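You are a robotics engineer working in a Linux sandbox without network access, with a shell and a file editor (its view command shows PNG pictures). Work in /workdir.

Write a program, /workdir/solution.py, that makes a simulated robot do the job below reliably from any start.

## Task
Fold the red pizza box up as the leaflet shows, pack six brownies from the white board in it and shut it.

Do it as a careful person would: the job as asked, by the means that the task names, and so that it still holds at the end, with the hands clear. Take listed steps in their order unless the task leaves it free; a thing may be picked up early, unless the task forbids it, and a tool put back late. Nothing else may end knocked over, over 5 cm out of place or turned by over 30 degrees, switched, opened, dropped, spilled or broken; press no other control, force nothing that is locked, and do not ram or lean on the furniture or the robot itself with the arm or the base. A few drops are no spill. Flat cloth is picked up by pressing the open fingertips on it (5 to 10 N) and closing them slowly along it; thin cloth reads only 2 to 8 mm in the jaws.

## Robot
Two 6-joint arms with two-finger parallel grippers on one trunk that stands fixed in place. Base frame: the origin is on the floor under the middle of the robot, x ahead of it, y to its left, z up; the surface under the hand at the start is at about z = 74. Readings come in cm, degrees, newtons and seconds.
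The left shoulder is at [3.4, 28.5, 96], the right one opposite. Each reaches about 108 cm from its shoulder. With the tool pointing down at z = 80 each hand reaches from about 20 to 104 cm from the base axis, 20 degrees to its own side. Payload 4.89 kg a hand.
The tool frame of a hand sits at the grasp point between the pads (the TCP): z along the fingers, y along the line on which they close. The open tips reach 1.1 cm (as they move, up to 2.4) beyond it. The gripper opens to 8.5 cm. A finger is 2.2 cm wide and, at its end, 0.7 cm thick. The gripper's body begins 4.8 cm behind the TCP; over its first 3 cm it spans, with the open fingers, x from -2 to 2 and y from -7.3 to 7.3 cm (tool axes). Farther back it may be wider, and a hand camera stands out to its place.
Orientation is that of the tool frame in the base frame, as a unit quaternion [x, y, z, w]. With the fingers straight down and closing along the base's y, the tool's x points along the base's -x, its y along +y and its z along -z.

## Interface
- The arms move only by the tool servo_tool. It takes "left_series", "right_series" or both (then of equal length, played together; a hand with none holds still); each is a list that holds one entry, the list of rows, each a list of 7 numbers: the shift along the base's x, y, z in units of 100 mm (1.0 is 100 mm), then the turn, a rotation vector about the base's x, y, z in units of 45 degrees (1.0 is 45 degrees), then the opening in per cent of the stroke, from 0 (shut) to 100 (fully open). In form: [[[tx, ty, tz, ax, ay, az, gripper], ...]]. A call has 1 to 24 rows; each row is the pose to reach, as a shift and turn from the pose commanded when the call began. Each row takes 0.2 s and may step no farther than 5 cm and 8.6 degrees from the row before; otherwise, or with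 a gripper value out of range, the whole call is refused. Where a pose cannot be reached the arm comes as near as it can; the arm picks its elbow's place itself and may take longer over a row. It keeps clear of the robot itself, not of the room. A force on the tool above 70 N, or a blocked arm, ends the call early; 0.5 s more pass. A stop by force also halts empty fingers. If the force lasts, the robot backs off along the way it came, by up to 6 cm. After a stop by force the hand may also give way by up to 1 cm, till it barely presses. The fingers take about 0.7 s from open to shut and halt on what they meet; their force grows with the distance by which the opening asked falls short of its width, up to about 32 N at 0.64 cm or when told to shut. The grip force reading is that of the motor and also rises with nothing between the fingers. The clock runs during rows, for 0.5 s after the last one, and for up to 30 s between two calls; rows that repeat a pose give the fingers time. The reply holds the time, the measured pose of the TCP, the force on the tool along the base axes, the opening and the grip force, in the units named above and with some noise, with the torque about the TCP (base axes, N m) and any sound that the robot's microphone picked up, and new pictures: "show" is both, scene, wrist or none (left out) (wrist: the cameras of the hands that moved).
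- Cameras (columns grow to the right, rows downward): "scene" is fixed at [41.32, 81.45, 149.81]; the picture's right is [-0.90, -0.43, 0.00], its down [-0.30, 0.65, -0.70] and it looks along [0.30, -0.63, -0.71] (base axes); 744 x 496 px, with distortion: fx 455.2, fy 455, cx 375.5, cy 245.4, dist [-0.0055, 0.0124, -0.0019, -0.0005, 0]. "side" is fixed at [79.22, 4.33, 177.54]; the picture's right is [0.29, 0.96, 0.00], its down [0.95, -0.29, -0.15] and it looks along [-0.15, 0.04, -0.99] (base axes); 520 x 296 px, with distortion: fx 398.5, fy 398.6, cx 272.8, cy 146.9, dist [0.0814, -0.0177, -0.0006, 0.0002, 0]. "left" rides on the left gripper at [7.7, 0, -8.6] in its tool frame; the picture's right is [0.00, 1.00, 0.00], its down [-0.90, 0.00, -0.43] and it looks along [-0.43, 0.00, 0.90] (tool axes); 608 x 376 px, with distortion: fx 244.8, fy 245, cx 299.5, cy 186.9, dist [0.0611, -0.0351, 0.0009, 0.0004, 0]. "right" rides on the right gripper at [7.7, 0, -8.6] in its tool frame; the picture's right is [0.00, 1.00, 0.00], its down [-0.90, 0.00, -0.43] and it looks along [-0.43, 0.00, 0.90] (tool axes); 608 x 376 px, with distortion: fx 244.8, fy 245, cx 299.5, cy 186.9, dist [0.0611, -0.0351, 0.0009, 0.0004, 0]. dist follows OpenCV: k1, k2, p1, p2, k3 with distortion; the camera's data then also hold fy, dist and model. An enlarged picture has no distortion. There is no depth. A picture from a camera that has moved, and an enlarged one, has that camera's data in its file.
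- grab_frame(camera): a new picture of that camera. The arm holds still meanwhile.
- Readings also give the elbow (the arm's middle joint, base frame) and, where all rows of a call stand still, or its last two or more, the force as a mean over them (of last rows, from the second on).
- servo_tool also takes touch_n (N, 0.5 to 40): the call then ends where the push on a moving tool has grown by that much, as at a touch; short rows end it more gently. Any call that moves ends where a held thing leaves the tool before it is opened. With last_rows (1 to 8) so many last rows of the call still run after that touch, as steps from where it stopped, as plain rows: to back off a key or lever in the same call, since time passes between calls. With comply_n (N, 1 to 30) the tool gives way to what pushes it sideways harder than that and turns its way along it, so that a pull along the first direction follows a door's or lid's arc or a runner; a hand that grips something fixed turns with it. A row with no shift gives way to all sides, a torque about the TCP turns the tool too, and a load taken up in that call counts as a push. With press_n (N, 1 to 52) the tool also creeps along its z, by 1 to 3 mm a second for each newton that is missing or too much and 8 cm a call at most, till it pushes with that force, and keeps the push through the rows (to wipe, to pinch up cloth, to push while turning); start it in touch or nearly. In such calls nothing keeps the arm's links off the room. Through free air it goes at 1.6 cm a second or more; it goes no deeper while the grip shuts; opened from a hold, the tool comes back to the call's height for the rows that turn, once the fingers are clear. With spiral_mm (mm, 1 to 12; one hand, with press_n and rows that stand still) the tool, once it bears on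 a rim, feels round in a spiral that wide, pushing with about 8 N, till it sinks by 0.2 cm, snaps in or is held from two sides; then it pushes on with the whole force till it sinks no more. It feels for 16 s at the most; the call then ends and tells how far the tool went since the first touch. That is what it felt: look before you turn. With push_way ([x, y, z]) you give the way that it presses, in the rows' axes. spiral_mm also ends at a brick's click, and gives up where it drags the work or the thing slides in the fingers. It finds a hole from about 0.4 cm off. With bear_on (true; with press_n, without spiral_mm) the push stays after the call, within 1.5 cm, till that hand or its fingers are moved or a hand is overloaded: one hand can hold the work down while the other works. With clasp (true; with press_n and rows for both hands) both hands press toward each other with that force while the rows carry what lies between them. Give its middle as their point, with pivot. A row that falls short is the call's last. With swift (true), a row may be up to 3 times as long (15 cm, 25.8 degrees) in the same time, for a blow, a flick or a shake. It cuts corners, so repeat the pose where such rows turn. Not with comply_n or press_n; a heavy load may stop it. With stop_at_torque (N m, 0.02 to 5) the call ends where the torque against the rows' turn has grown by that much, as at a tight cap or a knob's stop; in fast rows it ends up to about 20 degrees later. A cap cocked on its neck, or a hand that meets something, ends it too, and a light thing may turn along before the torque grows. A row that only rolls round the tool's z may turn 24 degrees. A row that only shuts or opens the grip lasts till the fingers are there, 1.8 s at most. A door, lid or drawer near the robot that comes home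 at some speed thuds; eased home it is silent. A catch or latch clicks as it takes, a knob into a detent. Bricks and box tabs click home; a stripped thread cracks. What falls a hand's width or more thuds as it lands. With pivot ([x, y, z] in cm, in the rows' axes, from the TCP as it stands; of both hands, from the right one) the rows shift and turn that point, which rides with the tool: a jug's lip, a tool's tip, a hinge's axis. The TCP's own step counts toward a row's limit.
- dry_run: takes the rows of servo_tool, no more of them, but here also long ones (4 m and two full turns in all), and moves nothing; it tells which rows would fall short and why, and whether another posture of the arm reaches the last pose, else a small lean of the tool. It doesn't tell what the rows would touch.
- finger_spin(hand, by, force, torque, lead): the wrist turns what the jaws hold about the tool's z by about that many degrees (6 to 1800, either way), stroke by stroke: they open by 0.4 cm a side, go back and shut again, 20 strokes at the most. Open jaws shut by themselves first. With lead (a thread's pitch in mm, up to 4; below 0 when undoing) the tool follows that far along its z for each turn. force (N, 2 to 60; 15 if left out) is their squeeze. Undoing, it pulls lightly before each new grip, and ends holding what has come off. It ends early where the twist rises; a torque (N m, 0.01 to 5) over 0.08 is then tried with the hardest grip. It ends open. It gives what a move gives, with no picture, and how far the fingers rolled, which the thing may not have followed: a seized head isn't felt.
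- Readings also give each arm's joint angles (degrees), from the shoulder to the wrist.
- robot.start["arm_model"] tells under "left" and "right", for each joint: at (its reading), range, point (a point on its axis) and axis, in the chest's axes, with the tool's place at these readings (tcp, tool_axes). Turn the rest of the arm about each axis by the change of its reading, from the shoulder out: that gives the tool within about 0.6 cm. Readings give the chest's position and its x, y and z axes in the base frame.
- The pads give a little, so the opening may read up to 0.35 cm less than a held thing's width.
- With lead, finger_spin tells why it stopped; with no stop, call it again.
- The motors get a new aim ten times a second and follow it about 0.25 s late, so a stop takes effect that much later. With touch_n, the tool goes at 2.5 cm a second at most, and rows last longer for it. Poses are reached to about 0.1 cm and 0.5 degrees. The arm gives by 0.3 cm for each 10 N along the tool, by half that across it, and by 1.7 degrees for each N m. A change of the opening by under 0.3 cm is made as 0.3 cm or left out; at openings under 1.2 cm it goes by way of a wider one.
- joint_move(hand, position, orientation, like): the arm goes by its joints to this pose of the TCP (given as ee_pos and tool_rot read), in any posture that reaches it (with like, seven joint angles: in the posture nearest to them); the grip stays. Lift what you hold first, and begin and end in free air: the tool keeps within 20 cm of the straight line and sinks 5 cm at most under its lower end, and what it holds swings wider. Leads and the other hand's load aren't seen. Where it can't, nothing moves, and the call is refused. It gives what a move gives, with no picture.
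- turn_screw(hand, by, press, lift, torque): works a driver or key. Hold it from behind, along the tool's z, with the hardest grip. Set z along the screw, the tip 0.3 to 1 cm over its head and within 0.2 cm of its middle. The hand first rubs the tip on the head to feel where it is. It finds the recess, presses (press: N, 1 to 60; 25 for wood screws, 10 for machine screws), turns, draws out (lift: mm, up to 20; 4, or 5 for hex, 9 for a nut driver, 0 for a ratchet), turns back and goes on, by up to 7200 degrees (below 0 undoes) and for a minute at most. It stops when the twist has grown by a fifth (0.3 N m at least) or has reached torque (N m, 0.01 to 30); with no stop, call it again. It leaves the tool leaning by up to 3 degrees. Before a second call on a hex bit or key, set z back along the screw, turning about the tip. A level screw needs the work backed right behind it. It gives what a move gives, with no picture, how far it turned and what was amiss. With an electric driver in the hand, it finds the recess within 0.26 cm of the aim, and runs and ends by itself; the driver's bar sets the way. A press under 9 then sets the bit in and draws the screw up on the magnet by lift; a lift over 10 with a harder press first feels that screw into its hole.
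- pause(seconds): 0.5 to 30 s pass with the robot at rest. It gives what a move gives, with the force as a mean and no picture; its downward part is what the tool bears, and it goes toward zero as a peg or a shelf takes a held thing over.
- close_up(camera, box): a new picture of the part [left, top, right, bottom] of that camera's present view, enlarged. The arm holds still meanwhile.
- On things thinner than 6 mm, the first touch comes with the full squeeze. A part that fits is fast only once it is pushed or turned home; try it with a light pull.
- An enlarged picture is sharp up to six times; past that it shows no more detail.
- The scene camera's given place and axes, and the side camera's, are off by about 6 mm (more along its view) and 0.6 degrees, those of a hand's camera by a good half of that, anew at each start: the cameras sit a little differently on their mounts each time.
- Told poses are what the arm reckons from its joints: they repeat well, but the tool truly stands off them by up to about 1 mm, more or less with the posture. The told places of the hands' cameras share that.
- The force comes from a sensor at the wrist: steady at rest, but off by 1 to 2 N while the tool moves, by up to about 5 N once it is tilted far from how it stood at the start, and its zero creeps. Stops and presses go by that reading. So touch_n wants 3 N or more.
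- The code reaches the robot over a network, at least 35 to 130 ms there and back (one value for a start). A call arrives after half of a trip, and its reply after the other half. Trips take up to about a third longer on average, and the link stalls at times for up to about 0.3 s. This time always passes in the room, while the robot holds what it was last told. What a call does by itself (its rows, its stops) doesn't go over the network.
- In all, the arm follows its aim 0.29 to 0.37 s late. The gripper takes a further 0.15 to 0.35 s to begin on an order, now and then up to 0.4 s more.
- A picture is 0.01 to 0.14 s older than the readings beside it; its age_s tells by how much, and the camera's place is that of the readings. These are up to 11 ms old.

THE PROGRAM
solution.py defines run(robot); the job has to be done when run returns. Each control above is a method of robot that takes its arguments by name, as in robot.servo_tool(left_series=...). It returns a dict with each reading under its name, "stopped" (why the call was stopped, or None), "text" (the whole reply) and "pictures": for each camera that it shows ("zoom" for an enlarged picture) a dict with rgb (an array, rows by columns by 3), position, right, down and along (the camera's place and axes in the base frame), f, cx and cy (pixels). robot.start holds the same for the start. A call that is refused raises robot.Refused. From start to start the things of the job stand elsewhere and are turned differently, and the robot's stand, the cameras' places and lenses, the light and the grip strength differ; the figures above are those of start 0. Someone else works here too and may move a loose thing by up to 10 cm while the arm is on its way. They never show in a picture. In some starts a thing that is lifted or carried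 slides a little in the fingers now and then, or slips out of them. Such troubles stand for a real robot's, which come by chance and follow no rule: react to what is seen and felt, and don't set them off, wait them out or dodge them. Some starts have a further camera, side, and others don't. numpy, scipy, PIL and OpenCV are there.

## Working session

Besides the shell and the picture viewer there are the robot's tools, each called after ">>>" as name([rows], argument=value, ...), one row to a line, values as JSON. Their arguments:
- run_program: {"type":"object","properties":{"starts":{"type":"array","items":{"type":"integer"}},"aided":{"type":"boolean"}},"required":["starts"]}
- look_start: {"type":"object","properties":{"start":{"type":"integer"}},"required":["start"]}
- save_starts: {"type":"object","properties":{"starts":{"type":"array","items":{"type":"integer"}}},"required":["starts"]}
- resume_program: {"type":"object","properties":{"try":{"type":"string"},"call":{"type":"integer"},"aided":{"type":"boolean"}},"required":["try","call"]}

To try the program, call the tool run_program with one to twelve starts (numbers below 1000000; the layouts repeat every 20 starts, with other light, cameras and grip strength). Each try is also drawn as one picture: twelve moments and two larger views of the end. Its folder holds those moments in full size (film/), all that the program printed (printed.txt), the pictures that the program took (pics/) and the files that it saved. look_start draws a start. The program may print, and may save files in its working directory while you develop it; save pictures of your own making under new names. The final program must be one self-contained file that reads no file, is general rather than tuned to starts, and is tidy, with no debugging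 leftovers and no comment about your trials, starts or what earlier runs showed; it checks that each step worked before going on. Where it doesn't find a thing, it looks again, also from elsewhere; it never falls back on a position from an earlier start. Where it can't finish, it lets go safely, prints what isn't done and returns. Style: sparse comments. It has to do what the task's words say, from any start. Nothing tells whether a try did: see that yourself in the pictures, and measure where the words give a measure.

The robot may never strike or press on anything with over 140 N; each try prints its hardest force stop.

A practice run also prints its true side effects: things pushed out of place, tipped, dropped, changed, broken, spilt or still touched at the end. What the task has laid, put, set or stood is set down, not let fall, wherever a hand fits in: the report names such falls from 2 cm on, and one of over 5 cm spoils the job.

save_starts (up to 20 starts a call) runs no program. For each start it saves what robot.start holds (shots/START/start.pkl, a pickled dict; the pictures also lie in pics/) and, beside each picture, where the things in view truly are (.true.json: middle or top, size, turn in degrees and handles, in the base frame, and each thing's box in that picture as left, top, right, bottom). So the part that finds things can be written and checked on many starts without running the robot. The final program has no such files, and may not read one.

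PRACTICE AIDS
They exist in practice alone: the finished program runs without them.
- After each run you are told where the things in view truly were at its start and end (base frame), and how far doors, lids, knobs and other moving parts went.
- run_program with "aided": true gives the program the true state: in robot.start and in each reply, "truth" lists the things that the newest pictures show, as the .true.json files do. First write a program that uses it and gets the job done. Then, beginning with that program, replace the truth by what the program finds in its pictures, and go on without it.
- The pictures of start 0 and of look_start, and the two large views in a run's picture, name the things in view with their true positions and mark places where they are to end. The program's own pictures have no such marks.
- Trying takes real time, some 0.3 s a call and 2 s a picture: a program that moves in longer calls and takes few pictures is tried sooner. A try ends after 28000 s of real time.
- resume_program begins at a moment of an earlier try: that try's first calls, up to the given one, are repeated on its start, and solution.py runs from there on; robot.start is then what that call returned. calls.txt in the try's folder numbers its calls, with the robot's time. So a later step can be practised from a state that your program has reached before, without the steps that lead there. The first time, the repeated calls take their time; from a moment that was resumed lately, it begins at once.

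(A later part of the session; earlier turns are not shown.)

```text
truly, at the start (base frame, cm): red pizza box middle [58.5, 24.1, 74.1], turned -9.0 degrees; brownie middle [67.9, -17.6, 76.2], turned 85.0 degrees; red pizza box inside top [58.5, 24.3, 74.3], turned -9.0 degrees; brownie middle [59.9, -17.4, 76.2], turned 94.0 degrees; brownie middle [60.1, -9.4, 76.2], turned 91.0 degrees; brownie middle [52.1, -9.3, 76.2], turned 87.0 degrees; brownie middle [51.9, -17.3, 76.2], turned 84.0 degrees; brownie middle [68.1, -9.6, 76.2], turned 92.0 degrees; skinning box front clip middle [57.0, -30.1, 74.6], turned to 0.0 degrees (shut 0.0, open 90.0); red pizza box left side middle [46.6, 25.9, 74.1], turned to 0.0 degrees (shut 90.0, open 0.0); red pizza box back wall middle [60.4, 36.6, 74.1], turned to -0.0 degrees (shut 90.0, open 0.0); red pizza box front wall middle [56.6, 11.7, 74.1], turned to -0.0 degrees (shut 90.0, open 0.0); skinning box lid middle [57.0, -37.5, 75.7], turned -180.0 degrees; red pizza box right side middle [70.4, 22.3, 74.1], turned to 0.0 degrees (shut 90.0, open 0.0); white board middle [60.0, -13.4, 74.5], turned -91.0 degrees; skinning box left clip middle [67.3, -37.5, 74.6], turned to 0.0 degrees (shut 0.0, open 90.0)
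truly, at the end (base frame, cm): red pizza box middle [52.9, 9.6, 74.1], turned -1.0 degrees; brownie middle [58.5, 13.6, 75.5], turned -1.0 degrees; red pizza box inside top [52.9, 9.8, 74.3], turned -1.0 degrees; brownie middle [47.8, 13.8, 75.5], turned 89.0 degrees; brownie middle [53.0, 13.8, 75.5], turned 89.0 degrees; brownie middle [58.5, 6.7, 75.5], turned 89.0 degrees; brownie middle [47.5, 6.9, 75.5], turned 89.0 degrees; brownie middle [52.8, 6.8, 75.5], turned 89.0 degrees; red pizza box lid middle [52.9, 10.1, 78.6], turned to 91.7 degrees (shut 90.0, open 0.0); red pizza box back wall middle [53.1, 19.7, 76.6], turned to 90.5 degrees (shut 90.0, open 0.0); red pizza box left back ear middle [46.1, 19.5, 76.6], turned to 90.3 degrees (shut 90.0, open 0.0); red pizza box left front ear middle [45.9, -0.1, 76.6], turned to 89.6 degrees (shut 90.0, open 0.0); red pizza box wall top middle [52.7, -0.3, 78.9], turned to 92.1 degrees (shut 90.0, open 0.0); red pizza box right back ear middle [60.0, 19.2, 76.6], turned to 91.0 degrees (shut 90.0, open 0.0); red pizza box left lid wing middle [43.6, 10.0, 76.7], turned to 87.8 degrees (shut 90.0, open 0.0); red pizza box left side middle [43.2, 9.8, 76.6], turned to 89.4 degrees (shut 90.0, open 0.0)
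truly, parts that move: skinning box front clip turns from 0 (shut) to 90 (open) degrees: 0 at the start, 0 to 0 on the way, 0 at the end; red pizza box left side turns from 90 (shut) to 0 (open) degrees: 0 at the start, 0 to 132.5 on the way, 89.4 at the end; red pizza box back wall turns from 90 (shut) to 0 (open) degrees: -0 at the start, -0.2 to 90.5 on the way, 90.5 at the end; red pizza box front wall turns from 90 (shut) to 0 (open) degrees: -0 at the start, -0 to 90.9 on the way, 89.4 at the end; red pizza box right side turns from 90 (shut) to 0 (open) degrees: 0 at the start, 0 to 129.3 on the way, 89.4 at the end; skinning box left clip turns from 0 (shut) to 90 (open) degrees: 0 at the start, 0 to 0 on the way, 0 at the end; red pizza box left back ear turns from 90 (shut) to 0 (open) degrees: 0 at the start, 0 to 158.4 on the way, 90.3 at the end; red pizza box left front ear turns from 90 (shut) to 0 (open) degrees: -0 at the start, -0 to 136.3 on the way, 89.6 at the end
The box is folded, packed with six brownies and shut.

start 15: the program ran to its end; ended at 604 s after 355 calls; force stops 0; side effects: none; picture: runs/044_start15/film.png
truly, at the start (base frame, cm): red pizza box middle [56.1, 23.9, 74.1], turned 14.0 degrees; brownie middle [53.0, -9.0, 76.2], turned 92.0 degrees; red pizza box inside top [56.1, 24.1, 74.3], turned 14.0 degrees; brownie middle [53.6, -17.0, 76.2], turned 89.0 degrees; brownie middle [61.6, -16.4, 76.2], turned 99.0 degrees; brownie middle [69.0, -7.8, 76.2], turned 97.0 degrees; brownie middle [61.0, -8.4, 76.2], turned 96.0 degrees; brownie middle [69.6, -15.8, 76.2], turned 90.0 degrees; leaflet middle [84.8, 19.7, 87.3], turned -91.0 degrees; red pizza box right side middle [67.8, 26.8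, 74.1], turned to 0.0 degrees (shut 90.0, open 0.0); skinning box left clip middle [67.3, -37.5, 74.6], turned to 0.0 degrees (shut 0.0, open 90.0); red pizza box right back ear middle [64.8, 38.9, 74.1], turned to 0.0 degrees (shut 90.0, open 0.0); red pizza box right front ear middle [70.9, 14.4, 74.1], turned to -0.0 degrees (shut 90.0, open 0.0); skinning box lid middle [57.0, -37.5, 75.7], turned -180.0 degrees; skinning box front clip middle [57.0, -30.1, 74.6], turned to 0.0 degrees (shut 0.0, open 90.0); red pizza box back wall middle [53.1, 36.1, 74.1], turned to -0.0 degrees (shut 90.0, open 0.0)
truly, at the end (base frame, cm): red pizza box middle [52.9, 12.2, 74.1], turned -1.0 degrees; brownie middle [58.4, 16.3, 75.5], turned 89.0 degrees; red pizza box inside top [52.9, 12.4, 74.3], turned -1.0 degrees; brownie middle [47.8, 16.4, 75.5], turned 89.0 degrees; brownie middle [53.2, 16.4, 75.5], turned 89.0 degrees; brownie middle [58.7, 9.3, 75.5], turned 89.0 degrees; brownie middle [47.8, 9.6, 75.5], turned 89.0 degrees; brownie middle [52.8, 9.5, 75.5], turned 89.0 degrees; red pizza box lid middle [52.9, 12.6, 78.6], turned to 91.6 degrees (shut 90.0, open 0.0); red pizza box back wall middle [53.2, 22.3, 76.6], turned to 90.5 degrees (shut 90.0, open 0.0); red pizza box left back ear middle [46.2, 22.1, 76.6], turned to 90.9 degrees (shut 90.0, open 0.0); red pizza box left front ear middle [46.0, 2.5, 76.6], turned to 89.6 degrees (shut 90.0, open 0.0); red pizza box wall top middle [52.7, 2.3, 78.9], turned to 92.4 degrees (shut 90.0, open 0.0); red pizza box left lid wing middle [43.7, 12.6, 76.7], turned to 87.8 degrees (shut 90.0, open 0.0); red pizza box front wall middle [52.7, 2.0, 76.6], turned to 89.4 degrees (shut 90.0, open 0.0); red pizza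 box left side middle [43.3, 12.4, 76.6], turned to 89.4 degrees (shut 90.0, open 0.0)
truly, parts that move: red pizza box right side turns from 90 (shut) to 0 (open) degrees: 0 at the start, 0 to 130.7 on the way, 89.4 at the end; skinning box left clip turns from 0 (shut) to 90 (open) degrees: 0 at the start, 0 to 0 on the way, 0 at the end; red pizza box right back ear turns from 90 (shut) to 0 (open) degrees: 0 at the start, 0 to 159.6 on the way, 90.8 at the end; red pizza box right front ear turns from 90 (shut) to 0 (open) degrees: -0 at the start, -0 to 137.4 on the way, 89.6 at the end; skinning box front clip turns from 0 (shut) to 90 (open) degrees: 0 at the start, 0 to 0 on the way, 0 at the end; red pizza box back wall turns from 90 (shut) to 0 (open) degrees: -0 at the start, -0.2 to 90.5 on the way, 90.5 at the end; skinning box back clip turns from 0 (shut) to 90 (open) degrees: 0 at the start, 0 to 0 on the way, 0 at the end; red pizza box left back ear turns from 90 (shut) to 0 (open) degrees: 0 at the start, 0 to 159.8 on the way, 90.9 at the end
near wall: the edge slipped off the finger
near wall: the edge slipped off the finger
The box is folded, packed with six brownies and shut.

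start 16: the program ran to its end; ended at 573 s after 344 calls; force stops 1, the hardest at 70 N; side effects: none; picture: runs/044_start16/film.png
truly, at the start (base frame, cm): red pizza box middle [48.5, 17.2, 74.1], turned 7.0 degrees; brownie middle [39.7, -11.2, 76.2], turned 80.0 degrees; red pizza box inside top [48.5, 17.3, 74.3], turned 7.0 degrees; brownie middle [38.6, -19.2, 76.2], turned 77.0 degrees; brownie middle [54.4, -21.4, 76.2], turned 78.0 degrees; brownie middle [46.5, -20.3, 76.2], turned 87.0 degrees; brownie middle [47.6, -12.3, 76.2], turned 84.0 degrees; brownie middle [55.5, -13.4, 76.2], turned 85.0 degrees; skinning box left clip middle [57.3, -37.5, 74.6], turned to 0.0 degrees (shut 0.0, open 90.0); skinning box front clip middle [47.0, -30.1, 74.6], turned to 0.0 degrees (shut 0.0, open 90.0); skinning box lid middle [47.0, -37.5, 75.7], turned -180.0 degrees; skinning box back clip middle [47.0, -44.8, 74.6], turned to 0.0 degrees (shut 0.0, open 90.0); white board middle [47.1, -16.3, 74.5], turned -98.0 degrees; skinning box right clip middle [36.7, -37.5, 74.6], turned to 0.0 degrees (shut 0.0, open 90.0); tea towel middle [75.5, -22.1, 76.0], its own corners [[76.9, -36.7, 74.1], [81.7, -23.0, 74.1], [70.2, -10.9, 74.1], [70.5, -21.1, 76.4]], 21% lying open; leaflet middle [75.8, 20.3, 87.3], turned -91.0 degrees
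truly, at the end (base frame, cm): red pizza box middle [46.4, 8.7, 74.1], turned -2.0 degrees; brownie middle [52.1, 12.6, 75.5], turned 88.0 degrees; red pizza box inside top [46.4, 8.9, 74.3], turned -2.0 degrees; brownie middle [41.3, 13.0, 75.5], turned 88.0 degrees; brownie middle [46.6, 12.8, 75.5], turned 87.0 degrees; brownie middle [51.9, 5.7, 75.5], turned 88.0 degrees; brownie middle [40.9, 6.1, 75.5], turned 88.0 degrees; brownie middle [46.3, 6.0, 75.5], turned 88.0 degrees; red pizza box lid middle [46.4, 9.2, 78.6], turned to 91.6 degrees (shut 90.0, open 0.0); red pizza box back wall middle [46.8, 18.8, 76.6], turned to 90.5 degrees (shut 90.0, open 0.0); white board middle [47.1, -16.3, 74.5], turned -98.0 degrees; red pizza box left back ear middle [39.8, 18.7, 76.6], turned to 90.9 degrees (shut 90.0, open 0.0); red pizza box left front ear middle [39.3, -0.9, 76.6], turned to 89.6 degrees (shut 90.0, open 0.0); red pizza box wall top middle [46.1, -1.1, 79.0], turned to 82.2 degrees (shut 90.0, open 0.0); red pizza box left lid wing middle [37.1, 9.2, 76.7], turned to 87.8 degrees (shut 90.0, open 0.0); red pizza box front wall middle [46.1, -1.5, 76.6], turned to 89.5 degrees (shut 90.0, open 0.0)
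truly, parts that move: skinning box left clip turns from 0 (shut) to 90 (open) degrees: 0 at the start, 0 to 0 on the way, 0 at the end; skinning box front clip turns from 0 (shut) to 90 (open) degrees: 0 at the start, 0 to 0 on the way, 0 at the end; skinning box back clip turns from 0 (shut) to 90 (open) degrees: 0 at the start, 0 to 0 on the way, 0 at the end; skinning box right clip turns from 0 (shut) to 90 (open) degrees: 0 at the start, 0 to 0 on the way, 0 at the end; red pizza box right side turns from 90 (shut) to 0 (open) degrees: 0 at the start, 0 to 131.5 on the way, 88.8 at the end; red pizza box back wall turns from 90 (shut) to 0 (open) degrees: -0 at the start, -0.2 to 90.5 on the way, 90.5 at the end; red pizza box right back ear turns from 90 (shut) to 0 (open) degrees: 0 at the start, 0 to 157 on the way, 90 at the end; red pizza box left back ear turns from 90 (shut) to 0 (open) degrees: 0 at the start, 0 to 160.2 on the way, 90.9 at the end
near wing: stopped in row 11 (left hand): the force on the tool passed its limit at 70 N (the readings are from after the stop); the commanded pose is now the measured one
The box is folded, packed with six brownies and shut.

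start 17: the program ran to its end; ended at 561 s after 347 calls; force stops 0; side effects: none; picture: runs/044_start17/film.png
truly, at the start (base frame, cm): red pizza box middle [56.9, 21.5, 74.1], turned -10.0 degrees; brownie middle [54.7, -13.7, 76.2], turned 4.0 degrees; red pizza box inside top [57.0, 21.7, 74.3], turned -10.0 degrees; brownie middle [46.4, -6.1, 76.2], turned -3.0 degrees; brownie middle [55.0, -21.7, 76.2], turned 5.0 degrees; brownie middle [47.0, -22.0, 76.2], turned -2.0 degrees; brownie middle [46.7, -14.0, 76.2], turned 7.0 degrees; brownie middle [54.4, -5.7, 76.2], turned 0.0 degrees; red pizza box front wall middle [54.8, 9.1, 74.1], turned to -0.0 degrees (shut 90.0, open 0.0); red pizza box left side middle [45.0, 23.5, 74.1], turned to 0.0 degrees (shut 90.0, open 0.0); red pizza box wall top middle [54.3, 6.4, 74.1], turned to -0.0 degrees (shut 90.0, open 0.0); red pizza box left front ear middle [42.9, 11.0, 74.1], turned to -0.0 degrees (shut 90.0, open 0.0); red pizza box inner wall middle [53.9, 3.7, 74.1], turned to 0.0 degrees (shut 90.0, open 0.0); red pizza box right side middle [68.8, 19.4, 74.1], turned to 0.0 degrees (shut 90.0, open 0.0); red pizza box right front ear middle [66.7, 6.9, 74.1], turned to -0.0 degrees (shut 90.0, open 0.0); red pizza box back wall middle [59.1, 33.9, 74.1], turned to -0.0 degrees (shut 90.0, open 0.0)
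truly, at the end (base frame, cm): red pizza box middle [52.7, 13.5, 74.1], turned -2.0 degrees; brownie middle [58.3, 17.7, 75.5], turned -1.0 degrees; red pizza box inside top [52.8, 13.7, 74.3], turned -2.0 degrees; brownie middle [47.5, 18.1, 75.5], turned -1.0 degrees; brownie middle [53.0, 17.9, 75.5], turned -2.0 degrees; brownie middle [58.4, 10.8, 75.5], turned -2.0 degrees; brownie middle [47.5, 11.1, 75.5], turned -2.0 degrees; brownie middle [52.7, 11.0, 75.5], turned -2.0 degrees; white board middle [50.7, -13.9, 74.5], turned -178.0 degrees; red pizza box lid middle [52.8, 14.0, 78.6], turned to 91.6 degrees (shut 90.0, open 0.0); red pizza box back wall middle [53.1, 23.7, 76.6], turned to 90.5 degrees (shut 90.0, open 0.0); red pizza box left back ear middle [46.1, 23.6, 76.6], turned to 90.1 degrees (shut 90.0, open 0.0); red pizza box left front ear middle [45.7, 3.9, 76.6], turned to 89.6 degrees (shut 90.0, open 0.0); red pizza box wall top middle [52.4, 3.7, 78.9], turned to 92.3 degrees (shut 90.0, open 0.0); red pizza box right back ear middle [60.0, 23.1, 76.6], turned to 90.8 degrees (shut 90.0, open 0.0); red pizza box left lid wing middle [43.5, 14.0, 76.7], turned to 87.8 degrees (shut 90.0, open 0.0)
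truly, parts that move: red pizza box front wall turns from 90 (shut) to 0 (open) degrees: -0 at the start, -0.1 to 92.3 on the way, 89.4 at the end; red pizza box left side turns from 90 (shut) to 0 (open) degrees: 0 at the start, 0 to 131.8 on the way, 89.4 at the end; red pizza box wall top turns from 90 (shut) to 0 (open) degrees: -0 at the start, -1 to 94.3 on the way, 92.3 at the end; red pizza box left front ear turns from 90 (shut) to 0 (open) degrees: -0 at the start, -0 to 138.5 on the way, 89.6 at the end; red pizza box inner wall turns from 90 (shut) to 0 (open) degrees: 0 at the start, 0 to 123.8 on the way, 86.8 at the end; red pizza box right side turns from 90 (shut) to 0 (open) degrees: 0 at the start, 0 to 130.8 on the way, 89.4 at the end; red pizza box right front ear turns from 90 (shut) to 0 (open) degrees: -0 at the start, -0 to 136.6 on the way, 89.6 at the end; red pizza box back wall turns from 90 (shut) to 0 (open) degrees: -0 at the start, -0.3 to 90.5 on the way, 90.5 at the end
The box is folded, packed with six brownies and shut.

start 19: the program ran to its end; ended at 594 s after 376 calls; force stops 0; side effects: none; picture: runs/044_start19/film.png
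truly, at the start (base frame, cm): red pizza box middle [63.1, 19.7, 74.1], turned -5.0 degrees; brownie middle [56.5, -18.9, 76.2], turned 98.0 degrees; red pizza box inside top [63.1, 19.9, 74.3], turned -5.0 degrees; brownie middle [70.3, -7.5, 76.2], turned 106.0 degrees; brownie middle [54.7, -11.1, 76.2], turned 101.0 degrees; brownie middle [62.5, -9.3, 76.2], turned 105.0 degrees; brownie middle [64.3, -17.1, 76.2], turned 108.0 degrees; brownie middle [72.1, -15.3, 76.2], turned 99.0 degrees; red pizza box right back ear middle [76.2, 31.2, 74.1], turned to 0.0 degrees (shut 90.0, open 0.0); red pizza box back wall middle [64.2, 32.2, 74.1], turned to -0.0 degrees (shut 90.0, open 0.0); red pizza box right lid wing middle [76.3, 43.6, 74.1], turned to 0.0 degrees (shut 90.0, open 0.0); leaflet middle [90.3, 18.9, 87.3], turned -90.0 degrees; skinning box front clip middle [62.0, -30.1, 74.6], turned to 0.0 degrees (shut 0.0, open 90.0); red pizza box lid middle [65.2, 44.2, 74.1], turned to 0.0 degrees (shut 90.0, open 0.0); skinning box lid middle [62.0, -37.5, 75.7], turned -180.0 degrees; red pizza box right side middle [75.1, 18.7, 74.1], turned to 0.0 degrees (shut 90.0, open 0.0)
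truly, at the end (base frame, cm): red pizza box middle [58.0, 12.0, 74.1], turned -3.0 degrees; brownie middle [63.8, 15.9, 75.5], turned 87.0 degrees; red pizza box inside top [58.0, 12.2, 74.3], turned -3.0 degrees; brownie middle [53.0, 16.5, 75.5], turned 87.0 degrees; brownie middle [58.3, 16.2, 75.5], turned 87.0 degrees; brownie middle [63.4, 9.0, 75.5], turned 87.0 degrees; brownie middle [52.6, 9.5, 75.5], turned 87.0 degrees; brownie middle [57.8, 9.3, 75.5], turned 87.0 degrees; red pizza box lid middle [58.0, 12.5, 78.6], turned to 91.6 degrees (shut 90.0, open 0.0); red pizza box back wall middle [58.5, 22.2, 76.6], turned to 90.5 degrees (shut 90.0, open 0.0); red pizza box left back ear middle [51.6, 22.2, 76.6], turned to 90.4 degrees (shut 90.0, open 0.0); red pizza box left front ear middle [50.7, 2.6, 76.6], turned to 89.6 degrees (shut 90.0, open 0.0); red pizza box wall top middle [57.5, 2.2, 79.0], turned to 90.4 degrees (shut 90.0, open 0.0); red pizza box right back ear middle [65.5, 21.4, 76.6], turned to 90.5 degrees (shut 90.0, open 0.0); red pizza box left lid wing middle [48.7, 12.7, 76.7], turned to 87.8 degrees (shut 90.0, open 0.0); red pizza box left side middle [48.3, 12.6, 76.6], turned to 89.4 degrees (shut 90.0, open 0.0)
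truly, parts that move: red pizza box right back ear turns from 90 (shut) to 0 (open) degrees: 0 at the start, 0 to 159.5 on the way, 90.5 at the end; red pizza box back wall turns from 90 (shut) to 0 (open) degrees: -0 at the start, -0.2 to 90.5 on the way, 90.5 at the end; red pizza box right lid wing turns from 90 (shut) to 0 (open) degrees: 0 at the start, 0 to 110.8 on the way, 87.8 at the end; skinning box front clip turns from 0 (shut) to 90 (open) degrees: 0 at the start, 0 to 0 on the way, 0 at the end; red pizza box lid turns from 90 (shut) to 0 (open) degrees: 0 at the start, -0.3 to 91.6 on the way, 91.6 at the end; red pizza box right side turns from 90 (shut) to 0 (open) degrees: 0 at the start, 0 to 129.9 on the way, 89.2 at the end; skinning box right clip turns from 0 (shut) to 90 (open) degrees: 0 at the start, 0 to 0 on the way, 0 at the end; red pizza box left back ear turns from 90 (shut) to 0 (open) degrees: 0 at the start, 0 to 159.1 on the way, 90.4 at the end
near wall: the edge slipped off the finger
brownie: the brownie slipped from the fingers
The box is folded, packed with six brownies and shut.

start 1: the program ran to its end; ended at 646 s after 386 calls; force stops 1, the hardest at 70 N; side effects: none; picture: runs/044_start1/film.png
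truly, at the start (base frame, cm): red pizza box middle [56.5, 30.4, 74.1], turned -3.0 degrees; brownie middle [69.3, -5.4, 76.2], turned 85.0 degrees; red pizza box inside top [56.5, 30.6, 74.3], turned -3.0 degrees; brownie middle [53.5, -3.2, 76.2], turned 80.0 degrees; brownie middle [52.4, -11.1, 76.2], turned 77.0 degrees; brownie middle [68.2, -13.3, 76.2], turned 78.0 degrees; brownie middle [60.3, -12.2, 76.2], turned 87.0 degrees; brownie middle [61.4, -4.3, 76.2], turned 84.0 degrees; leaflet middle [85.3, 25.2, 87.3], turned -95.0 degrees; skinning box front clip middle [57.0, -25.1, 74.6], turned to 0.0 degrees (shut 0.0, open 90.0); white board middle [60.9, -8.3, 74.5], turned -98.0 degrees; red pizza box right back ear middle [69.2, 42.2, 74.1], turned to 0.0 degrees (shut 90.0, open 0.0); red pizza box right side middle [68.6, 29.7, 74.1], turned to 0.0 degrees (shut 90.0, open 0.0); skinning box lid middle [57.0, -32.5, 75.7], turned -180.0 degrees; red pizza box back wall middle [57.2, 43.0, 74.1], turned to -0.0 degrees (shut 90.0, open 0.0); skinning box right clip middle [46.7, -32.5, 74.6], turned to 0.0 degrees (shut 0.0, open 90.0)
truly, at the end (base frame, cm): red pizza box middle [53.1, 16.4, 74.1], turned -1.0 degrees; brownie middle [58.6, 20.4, 75.5], turned 90.0 degrees; red pizza box inside top [53.1, 16.6, 74.3], turned -1.0 degrees; brownie middle [47.9, 20.6, 75.5], turned 89.0 degrees; brownie middle [53.3, 20.6, 75.5], turned 89.0 degrees; brownie middle [58.7, 13.5, 75.5], turned 89.0 degrees; brownie middle [47.8, 13.7, 75.5], turned 90.0 degrees; brownie middle [53.1, 13.6, 75.5], turned 89.0 degrees; red pizza box lid middle [53.1, 16.8, 78.6], turned to 91.6 degrees (shut 90.0, open 0.0); red pizza box back wall middle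 [53.2, 26.5, 76.6], turned to 90.5 degrees (shut 90.0, open 0.0); red pizza box left back ear middle [46.3, 26.2, 76.6], turned to 90.7 degrees (shut 90.0, open 0.0); red pizza box left front ear middle [46.3, 6.6, 76.6], turned to 89.6 degrees (shut 90.0, open 0.0); red pizza box wall top middle [53.0, 6.5, 78.9], turned to 92.3 degrees (shut 90.0, open 0.0); red pizza box right back ear middle [60.2, 26.1, 76.6], turned to 90.8 degrees (shut 90.0, open 0.0); red pizza box left lid wing middle [43.9, 16.7, 76.7], turned to 87.8 degrees (shut 90.0, open 0.0); red pizza box left side middle [43.5, 16.5, 76.6], turned to 89.4 degrees (shut 90.0, open 0.0)
truly, parts that move: skinning box front clip turns from 0 (shut) to 90 (open) degrees: 0 at the start, 0 to 0 on the way, 0 at the end; red pizza box right back ear turns from 90 (shut) to 0 (open) degrees: 0 at the start, 0 to 159.3 on the way, 90.8 at the end; red pizza box right side turns from 90 (shut) to 0 (open) degrees: 0 at the start, 0 to 130.9 on the way, 89.4 at the end; red pizza box back wall turns from 90 (shut) to 0 (open) degrees: -0 at the start, -0.2 to 90.5 on the way, 90.5 at the end; skinning box right clip turns from 0 (shut) to 90 (open) degrees: 0 at the start, 0 to 0 on the way, 0 at the end; second window handle turns from 0 (shut) to 90 (open) degrees: 0 at the start, 0 to 0 on the way, 0 at the end; red pizza box left side turns from 90 (shut) to 0 (open) degrees: 0 at the start, 0 to 131.5 on the way, 89.4 at the end; red pizza box left front ear turns from 90 (shut) to 0 (open) degrees: -0 at the start, -0.1 to 135.9 on the way, 89.6 at the end
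near wall: stopped in row 10 (right hand): the force on the tool passed its limit at 70 N (the readings are from after the stop); the commanded pose is now the measured one
brownie: stopped in row 7 (right hand): the held thing left the tool; the commanded pose is now the measured one
brownie: stopped in row 7 (right hand): the held thing left the tool; the commanded pose is now the measured one
The box is folded, packed with six brownies and shut.

start 8: the program ran to its end; ended at 570 s after 343 calls; force stops 0; side effects: none; picture: runs/044_start8/film.png
truly, at the start (base frame, cm): red pizza box middle [53.1, 24.5, 74.1], turned 7.0 degrees; brownie middle [45.6, -5.9, 76.2], turned 78.0 degrees; red pizza box inside top [53.1, 24.7, 74.3], turned 7.0 degrees; brownie middle [60.0, -16.7, 76.2], turned 76.0 degrees; brownie middle [52.1, -15.2, 76.2], turned 85.0 degrees; brownie middle [44.2, -13.8, 76.2], turned 75.0 degrees; brownie middle [61.4, -8.8, 76.2], turned 83.0 degrees; brownie middle [53.5, -7.4, 76.2], turned 82.0 degrees; leaflet middle [79.5, 18.9, 87.3], turned -93.0 degrees; red pizza box right side middle [65.1, 26.1, 74.1], turned to 0.0 degrees (shut 90.0, open 0.0); red pizza box right back ear middle [63.5, 38.5, 74.1], turned to 0.0 degrees (shut 90.0, open 0.0); red pizza box right front ear middle [66.7, 13.4, 74.1], turned to -0.0 degrees (shut 90.0, open 0.0); red pizza box back wall middle [51.5, 37.0, 74.1], turned to -0.0 degrees (shut 90.0, open 0.0); red pizza box front wall middle [54.7, 12.0, 74.1], turned to -0.0 degrees (shut 90.0, open 0.0); skinning box left clip middle [62.3, -37.5, 74.6], turned to 0.0 degrees (shut 0.0, open 90.0); red pizza box wall top middle [55.1, 9.3, 74.1], turned to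 -0.0 degrees (shut 90.0, open 0.0)
truly, at the end (base frame, cm): red pizza box middle [48.3, 13.5, 74.1], turned -1.0 degrees; brownie middle [53.9, 17.8, 75.5], turned 89.0 degrees; red pizza box inside top [48.3, 13.7, 74.3], turned -1.0 degrees; brownie middle [43.2, 18.0, 75.5], turned 89.0 degrees; brownie middle [48.5, 17.8, 75.5], turned 89.0 degrees; brownie middle [53.7, 10.8, 75.5], turned 88.0 degrees; brownie middle [43.0, 11.0, 75.5], turned 89.0 degrees; brownie middle [48.5, 10.9, 75.5], turned 89.0 degrees; red pizza box lid middle [48.3, 14.0, 78.6], turned to 91.7 degrees (shut 90.0, open 0.0); red pizza box back wall middle [48.5, 23.6, 76.6], turned to 90.5 degrees (shut 90.0, open 0.0); red pizza box left back ear middle [41.5, 23.4, 76.6], turned to 90.5 degrees (shut 90.0, open 0.0); red pizza box left front ear middle [41.4, 3.8, 76.6], turned to 89.6 degrees (shut 90.0, open 0.0); red pizza box wall top middle [48.2, 3.7, 78.9], turned to 92.3 degrees (shut 90.0, open 0.0); red pizza box right back ear middle [55.5, 23.2, 76.6], turned to 90.5 degrees (shut 90.0, open 0.0); white board middle [52.8, -11.3, 74.5], turned -100.0 degrees; red pizza box front wall middle [48.2, 3.3, 76.6], turned to 89.4 degrees (shut 90.0, open 0.0)
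truly, parts that move: red pizza box right side turns from 90 (shut) to 0 (open) degrees: 0 at the start, 0 to 131.3 on the way, 89.4 at the end; red pizza box right back ear turns from 90 (shut) to 0 (open) degrees: 0 at the start, 0 to 159 on the way, 90.5 at the end; red pizza box right front ear turns from 90 (shut) to 0 (open) degrees: -0 at the start, -0 to 136.7 on the way, 89.6 at the end; red pizza box back wall turns from 90 (shut) to 0 (open) degrees: -0 at the start, -0.2 to 90.5 on the way, 90.5 at the end; red pizza box front wall turns from 90 (shut) to 0 (open) degrees: -0 at the start, -0.1 to 92 on the way, 89.4 at the end; skinning box left clip turns from 0 (shut) to 90 (open) degrees: 0 at the start, 0 to 0 on the way, 0 at the end; red pizza box wall top turns from 90 (shut) to 0 (open) degrees: -0 at the start, -0.7 to 94.4 on the way, 92.3 at the end; skinning box front clip turns from 0 (shut) to 90 (open) degrees: 0 at the start, 0 to 0 on the way, 0 at the end
The box is folded, packed with six brownies and shut.

start 12: the program ran to its end; ended at 551 s after 336 calls; force stops 0; side effects: none; picture: runs/044_start12/film.png
truly, at the start (base frame, cm): red pizza box middle [58.8, 14.0, 74.1], turned -11.0 degrees; brownie middle [56.1, -23.2, 76.2], turned 79.0 degrees; red pizza box inside top [58.8, 14.2, 74.3], turned -11.0 degrees; brownie middle [64.8, -16.1, 76.2], turned 86.0 degrees; brownie middle [64.0, -24.0, 76.2], turned 89.0 degrees; brownie middle [56.9, -15.3, 76.2], turned 82.0 degrees; brownie middle [72.0, -24.8, 76.2], turned 80.0 degrees; brownie middle [72.8, -16.8, 76.2], turned 87.0 degrees; red pizza box right side middle [70.7, 11.8, 74.1], turned to 0.0 degrees (shut 90.0, open 0.0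); skinning box front clip middle [62.0, -35.1, 74.6], turned to 0.0 degrees (shut 0.0, open 90.0); red pizza box right back ear middle [73.0, 24.1, 74.1], turned to 0.0 degrees (shut 90.0, open 0.0); red pizza box back wall middle [61.1, 26.4, 74.1], turned to -0.0 degrees (shut 90.0, open 0.0); white board middle [64.4, -20.0, 74.5], turned -96.0 degrees; skinning box right clip middle [51.7, -42.5, 74.6], turned to 0.0 degrees (shut 0.0, open 90.0); skinning box lid middle [62.0, -42.5, 75.7], turned -180.0 degrees; leaflet middle [90.3, 16.0, 87.3], turned -97.0 degrees
truly, at the end (base frame, cm): red pizza box middle [59.2, 4.0, 74.1], turned -1.0 degrees; brownie middle [64.7, 8.1, 75.5], turned 89.0 degrees; red pizza box inside top [59.2, 4.2, 74.3], turned -1.0 degrees; brownie middle [54.0, 8.3, 75.5], turned 89.0 degrees; brownie middle [59.3, 8.2, 75.5], turned 89.0 degrees; brownie middle [64.8, 1.1, 75.5], turned 89.0 degrees; brownie middle [53.8, 1.3, 75.5], turned 89.0 degrees; brownie middle [59.2, 1.3, 75.5], turned 90.0 degrees; red pizza box lid middle [59.2, 4.5, 78.6], turned to 91.6 degrees (shut 90.0, open 0.0); red pizza box back wall middle [59.3, 14.2, 76.6], turned to 90.5 degrees (shut 90.0, open 0.0); red pizza box left back ear middle [52.3, 13.9, 76.6], turned to 90.5 degrees (shut 90.0, open 0.0); red pizza box left front ear middle [52.3, -5.7, 76.6], turned to 89.6 degrees (shut 90.0, open 0.0); red pizza box wall top middle [59.0, -5.8, 78.9], turned to 92.4 degrees (shut 90.0, open 0.0); red pizza box left lid wing middle [49.9, 4.4, 76.7], turned to 87.8 degrees (shut 90.0, open 0.0); red pizza box right back ear middle [66.3, 13.7, 76.6], turned to 91.0 degrees (shut 90.0, open 0.0); red pizza box left side middle [49.5, 4.2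, 76.6], turned to 89.4 degrees (shut 90.0, open 0.0)
truly, parts that move: red pizza box right side turns from 90 (shut) to 0 (open) degrees: 0 at the start, 0 to 130.9 on the way, 89.4 at the end; skinning box front clip turns from 0 (shut) to 90 (open) degrees: 0 at the start, 0 to 0 on the way, 0 at the end; red pizza box right back ear turns from 90 (shut) to 0 (open) degrees: 0 at the start, 0 to 160.2 on the way, 91 at the end; red pizza box back wall turns from 90 (shut) to 0 (open) degrees: -0 at the start, -0.2 to 90.5 on the way, 90.5 at the end; skinning box right clip turns from 0 (shut) to 90 (open) degrees: 0 at the start, 0 to 0 on the way, 0 at the end; red pizza box left back ear turns from 90 (shut) to 0 (open) degrees: 0 at the start, 0 to 159.3 on the way, 90.5 at the end; red pizza box left side turns from 90 (shut) to 0 (open) degrees: 0 at the start, 0 to 133.1 on the way, 89.4 at the end; red pizza box left lid wing turns from 90 (shut) to 0 (open) degrees: 0 at the start, 0 to 112.7 on the way, 87.8 at the end
The box is folded, packed with six brownies and shut.

start 18: the program ran to its end; ended at 711 s after 427 calls; force stops 2, the hardest at 73 N; side effects: none; picture: runs/044_start18/film.png
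truly, at the start (base frame, cm): red pizza box middle [48.3, 31.7, 74.1], turned -7.0 degrees; brownie middle [46.2, -1.1, 76.2], turned -178.0 degrees; red pizza box inside top [48.3, 31.9, 74.3], turned -7.0 degrees; brownie middle [47.9, -17.0, 76.2], turned -179.0 degrees; brownie middle [47.1, -9.1, 76.2], turned -169.0 degrees; brownie middle [39.1, -9.9, 76.2], turned -172.0 degrees; brownie middle [38.3, -2.0, 76.2], turned -171.0 degrees; brownie middle [40.0, -17.9, 76.2], turned -176.0 degrees; leaflet middle [74.7, 23.6, 87.3], turned -90.0 degrees; red pizza box right side middle [60.3, 30.3, 74.1], turned to 0.0 degrees (shut 90.0, open 0.0); tea towel middle [75.5, -17.1, 76.0], its own corners [[76.9, -31.7, 74.1], [81.7, -18.0, 74.1], [70.2, -5.9, 74.1], [70.5, -16.1, 76.4]], 21% lying open; red pizza box right back ear middle [61.7, 42.8, 74.1], turned to 0.0 degrees (shut 90.0, open 0.0); red pizza box right front ear middle [58.8, 17.7, 74.1], turned to -0.0 degrees (shut 90.0, open 0.0); skinning box left clip middle [57.3, -32.5, 74.6], turned to 0.0 degrees (shut 0.0, open 90.0); second window handle middle [92.9, 40.6, 122.7], turned to 0.0 degrees (shut 0.0, open 90.0); yellow t-shirt middle [75.4, 59.7, 77.1], its own corners (two of the hem, then the upper outer ends) [[78.6, 60.8, 74.9], [76.0, 61.5, 74.1], [69.6, 68.3, 74.1], [78.1, 49.7, 74.2]], the middle of its top edge [71.0, 58.0, 74.2], 21% lying open
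truly, at the end (base frame, cm): red pizza box middle [47.1, 18.2, 74.1], turned -1.0 degrees; brownie middle [52.5, 22.4, 75.5], turned 179.0 degrees; red pizza box inside top [47.1, 18.4, 74.3], turned -1.0 degrees; brownie middle [41.8, 22.6, 75.5], turned 179.0 degrees; brownie middle [47.2, 22.4, 75.5], turned 179.0 degrees; brownie middle [52.7, 15.4, 75.5], turned 179.0 degrees; brownie middle [41.6, 15.6, 75.5], turned 178.0 degrees; brownie middle [47.0, 15.5, 75.5], turned 179.0 degrees; white board middle [43.1, -9.5, 74.5], turned 6.0 degrees; red pizza box lid middle [47.1, 18.7, 78.6], turned to 91.7 degrees (shut 90.0, open 0.0); red pizza box back wall middle [47.3, 28.3, 76.6], turned to 90.5 degrees (shut 90.0, open 0.0); red pizza box left back ear middle [40.3, 28.2, 76.6], turned to 90.0 degrees (shut 90.0, open 0.0); red pizza box left front ear middle [40.1, 8.5, 76.6], turned to 89.6 degrees (shut 90.0, open 0.0); red pizza box wall top middle [46.9, 8.4, 79.0], turned to 84.2 degrees (shut 90.0, open 0.0); red pizza box right back ear middle [54.3, 27.9, 76.6], turned to 90.1 degrees (shut 90.0, open 0.0); red pizza box left lid wing middle [37.8, 18.6, 76.7], turned to 87.8 degrees (shut 90.0, open 0.0)
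truly, parts that move: red pizza box right side turns from 90 (shut) to 0 (open) degrees: 0 at the start, 0 to 130.3 on the way, 88.9 at the end; red pizza box right back ear turns from 90 (shut) to 0 (open) degrees: 0 at the start, 0 to 160.3 on the way, 90.1 at the end; red pizza box right front ear turns from 90 (shut) to 0 (open) degrees: -0 at the start, -0 to 135.3 on the way, 89.6 at the end; skinning box left clip turns from 0 (shut) to 90 (open) degrees: 0 at the start, 0 to 0 on the way, 0 at the end; second window handle turns from 0 (shut) to 90 (open) degrees: 0 at the start, 0 to 0 on the way, 0 at the end; skinning box front clip turns from 0 (shut) to 90 (open) degrees: 0 at the start, 0 to 0 on the way, 0 at the end; red pizza box left side turns from 90 (shut) to 0 (open) degrees: 0 at the start, 0 to 131.7 on the way, 89.4 at the end; red pizza box front wall turns from 90 (shut) to 0 (open) degrees: -0 at the start, -0.1 to 93.4 on the way, 89.4 at the end
inner wall: stopped in row 7 (left hand): the force on the tool passed its limit at 73 N (the readings are from after the stop); the commanded pose is now the measured one
inner wall: the two walls did not come together
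near wing: stopped in row 11 (left hand): the force on the tool passed its limit at 70 N (the readings are from after the stop); the commanded pose is now the measured one
The box is folded, packed with six brownies and shut.
```

```bash
cd /workdir && wc -l src/*.py && cat src/core.py
```

```text
  189 src/core.py
   63 src/dev.py
   31 src/e1.py
   25 src/e2.py
   25 src/e3.py
   35 src/e4.py
   38 src/e5.py
   31 src/e6.py
   31 src/e7.py
  821 src/fold.py
    1 src/m0.py
   69 src/m1.py
   13 src/m2.py
   49 src/m3.py
   23 src/p1.py
   68 src/rig0.py
  314 src/see.py
 1826 total
import itertools
import re
from collections import namedtuple

import cv2
import numpy as np
from scipy.spatial.transform import Rotation

X, Y, Z = np.eye(3)
HANDS = ('left', 'right')
STROKE = 8.5
PAD = 0.68          # thickness of a finger's end
CARD = 0.3


class Failed(Exception):
    pass


def turn(axis, degrees):
    axis = np.asarray(axis, float)
    return Rotation.from_rotvec(axis / np.linalg.norm(axis) * degrees, degrees=True)


def cosd(a):
    return np.cos(np.radians(a))


def sind(a):
    return np.sin(np.radians(a))


def distance(a, b):
    """Between two points, as seen from above."""
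    return np.hypot(a[0] - b[0], a[1] - b[1])


def upright(closing, toward=None, lean=0.0):
    """Fingers down, closing along a level direction, the hand leaning toward another."""
    q = Rotation.from_matrix(np.column_stack([np.cross(closing, -Z), closing, -Z]))
    return turn(np.cross(Z, toward), lean) * q if lean else q


def tip_reach(opening):
    """How far the fingertips stand beyond the TCP."""
    return np.sqrt(5.7 ** 2 - (opening / 2 - 0.55) ** 2) - 3.28


def pose(point, q, opening=0.0, side=0.0):
    """The pose that puts the fingertips' end, `side` cm along the closing line, at a point."""
    return np.asarray(point) - q.apply([0, side, tip_reach(opening)]), q, opening


def steps(start, end, step=4.5, angle=8.2):
    (p0, q0, _), (p1, q1, opening) = start, end
    swing = (q1 * q0.inv()).as_rotvec(degrees=True)
    n = int(max(np.linalg.norm(p1 - p0) / step, np.linalg.norm(swing) / angle)) + 1
    return [(p0 + (p1 - p0) * k / n, Rotation.from_rotvec(swing * k / n, degrees=True) * q0, opening)
            for k in range(1, n + 1)]


class Arms:
    """Absolute poses (position, rotation, opening) on top of the robot's relative rows."""

    def __init__(self, robot):
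        self.robot, self.reading = robot, robot.start
        self.aim = {h: (*self.unloaded(h), min(self.opening(h), STROKE)) for h in HANDS}
        self.unsure = set(HANDS)
        self.carrying, self.clicks = False, 0

    def measured(self, hand):
        return (np.array(self.reading[hand + '_ee_pos'], float),
                Rotation.from_quat(self.reading[hand + '_tool_rot']))

    def unloaded(self, hand):
        """The pose that the arm is told: the measured one less what it gives under its load."""
        (p, q), force = self.measured(hand), self.force(hand)
        if np.linalg.norm(force) < 4:
            return p, q
        along = q.apply(Z)
        twist = Rotation.from_rotvec(-1.7 * np.array(self.reading[hand + '_torque']), degrees=True)
        return p - 0.015 * (force + (force @ along) * along), twist * q

    def opening(self, hand):
        return self.reading[hand + '_opening']

    def force(self, hand):
        return np.array(self.reading[hand + '_force'], float)

    def tip(self, hand, side=0.0):
        p, q = self.measured(hand)
        return p + q.apply([0, side, tip_reach(self.aim[hand][2])])

    def route(self, hand, poses, step=4.5):
        rows, last = [], self.aim[hand]
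        for target in poses:
            rows += steps(last, target, step)
            last = target
        return rows

    def play(self, paths, **options):
        """Runs rows for one hand or both; tells whether a touch ended them."""
        while paths:
            done, series, ends = min(24, max(map(len, paths.values()))), {}, {}
            for hand, rows in paths.items():
                part = [rows[min(k, len(rows) - 1)] for k in range(done)]
                p0, q0, _ = self.aim[hand]
                series[hand + '_series'] = [[
                    [*map(float, (p - p0) / 10), *map(float, (q * q0.inv()).as_rotvec(degrees=True) / 45),
                     float(np.clip(opening / STROKE * 100, 0, 100))] for p, q, opening in part]]
                ends[hand] = part[-1]
            self.reading = self.robot.servo_tool(**series, **options)
            self.clicks += sum(line.count('click') for line in self.reading['text'].splitlines() if 'heard' in line)
            stopped = self.reading['stopped']
            self.aim.update(ends)
            if stopped or 'press_n' in options:
                self.unsure.update(HANDS if stopped else ends)
            self.catch_up(ends)
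            if stopped and 'left the tool' in stopped and not self.carrying:
                # empty fingers that slide off the card are reported like this too
                row = re.search(r'row (\d+)', stopped)
                done = int(row.group(1)) - 1 if row else 0
            elif stopped and 'touch_n' in options and 'left the tool' not in stopped:
                return True
            elif stopped:
                raise Failed(stopped)
            if done >= max(map(len, paths.values())):
                break
            paths = {hand: self.route(hand, rows[min(done, len(rows) - 1):]) for hand, rows in paths.items()}
        return False

    def catch_up(self, moved):
        """Takes over where the arms are really told to be, after a stop, a press or a pose out of reach."""
        for hand in HANDS:
            free = np.linalg.norm(self.force(hand)) < 4
            short = hand in moved and free and np.linalg.norm(self.measured(hand)[0] - self.aim[hand][0]) > 0.45
            if short and hand not in self.unsure:
                self.wait(0.5)
                short = np.linalg.norm(self.measured(hand)[0] - self.aim[hand][0]) > 0.45
                note('SHORT' if short else 'late', hand, self.reading['time'], self.measured(hand)[0] - self.aim[hand][0], self.aim[hand][0])
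            if short or hand in self.unsure:
                self.aim[hand] = (*self.unloaded(hand), self.aim[hand][2])
            if free:
                self.unsure.discard(hand)

    def together(self, *stations):
        """Both hands go through these pairs of poses, in step."""
        paths, last = {hand: [] for hand in HANDS}, self.aim
        for station in stations:
            parts = {hand: steps(last[hand], station[hand]) for hand in HANDS}
            count = max(map(len, parts.values()))
            for hand in HANDS:
                paths[hand] += parts[hand] + parts[hand][-1:] * (count - len(parts[hand]))
            last = station
        self.play(paths)

    def grip(self, hand, opening):
        self.play({hand: [(*self.aim[hand][:2], opening)]})

    def press(self, hand, newtons, rows, **options):
        self.play({hand: [self.aim[hand]] * rows}, press_n=newtons, push_way=[0, 0, -1], **options)

    def move(self, hand, *poses, step=4.5, **options):
        return self.play({hand: self.route(hand, poses, step)}, **options)

    def shifted(self, hand, by):
        p, q, opening = self.aim[hand]
        return p + by, q, opening

    def wait(self, seconds):
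        self.reading = self.robot.pause(seconds=seconds)


class Frame:
    """The box: origin under the middle of its floor, u across it, v toward the lid."""

    def __init__(self, x, y, yaw, z):
        self.origin, self.yaw = np.array([x, y, z], float), yaw
        self.u, self.v = turn(Z, yaw).apply([X, Y])

    def at(self, u, v, z=0.0):
        return self.origin + u * self.u + v * self.v + z * Z

    def local(self, point):
        return (np.asarray(point) - self.origin) @ np.column_stack([self.u, self.v, Z])

    def apart(self, other):
        """How far the corners of the floor lie from those of another frame, at most."""
        return max(np.linalg.norm(self.at(u, v) - other.at(u, v)) for u in (-10, 10) for v in (-10, 10))
```

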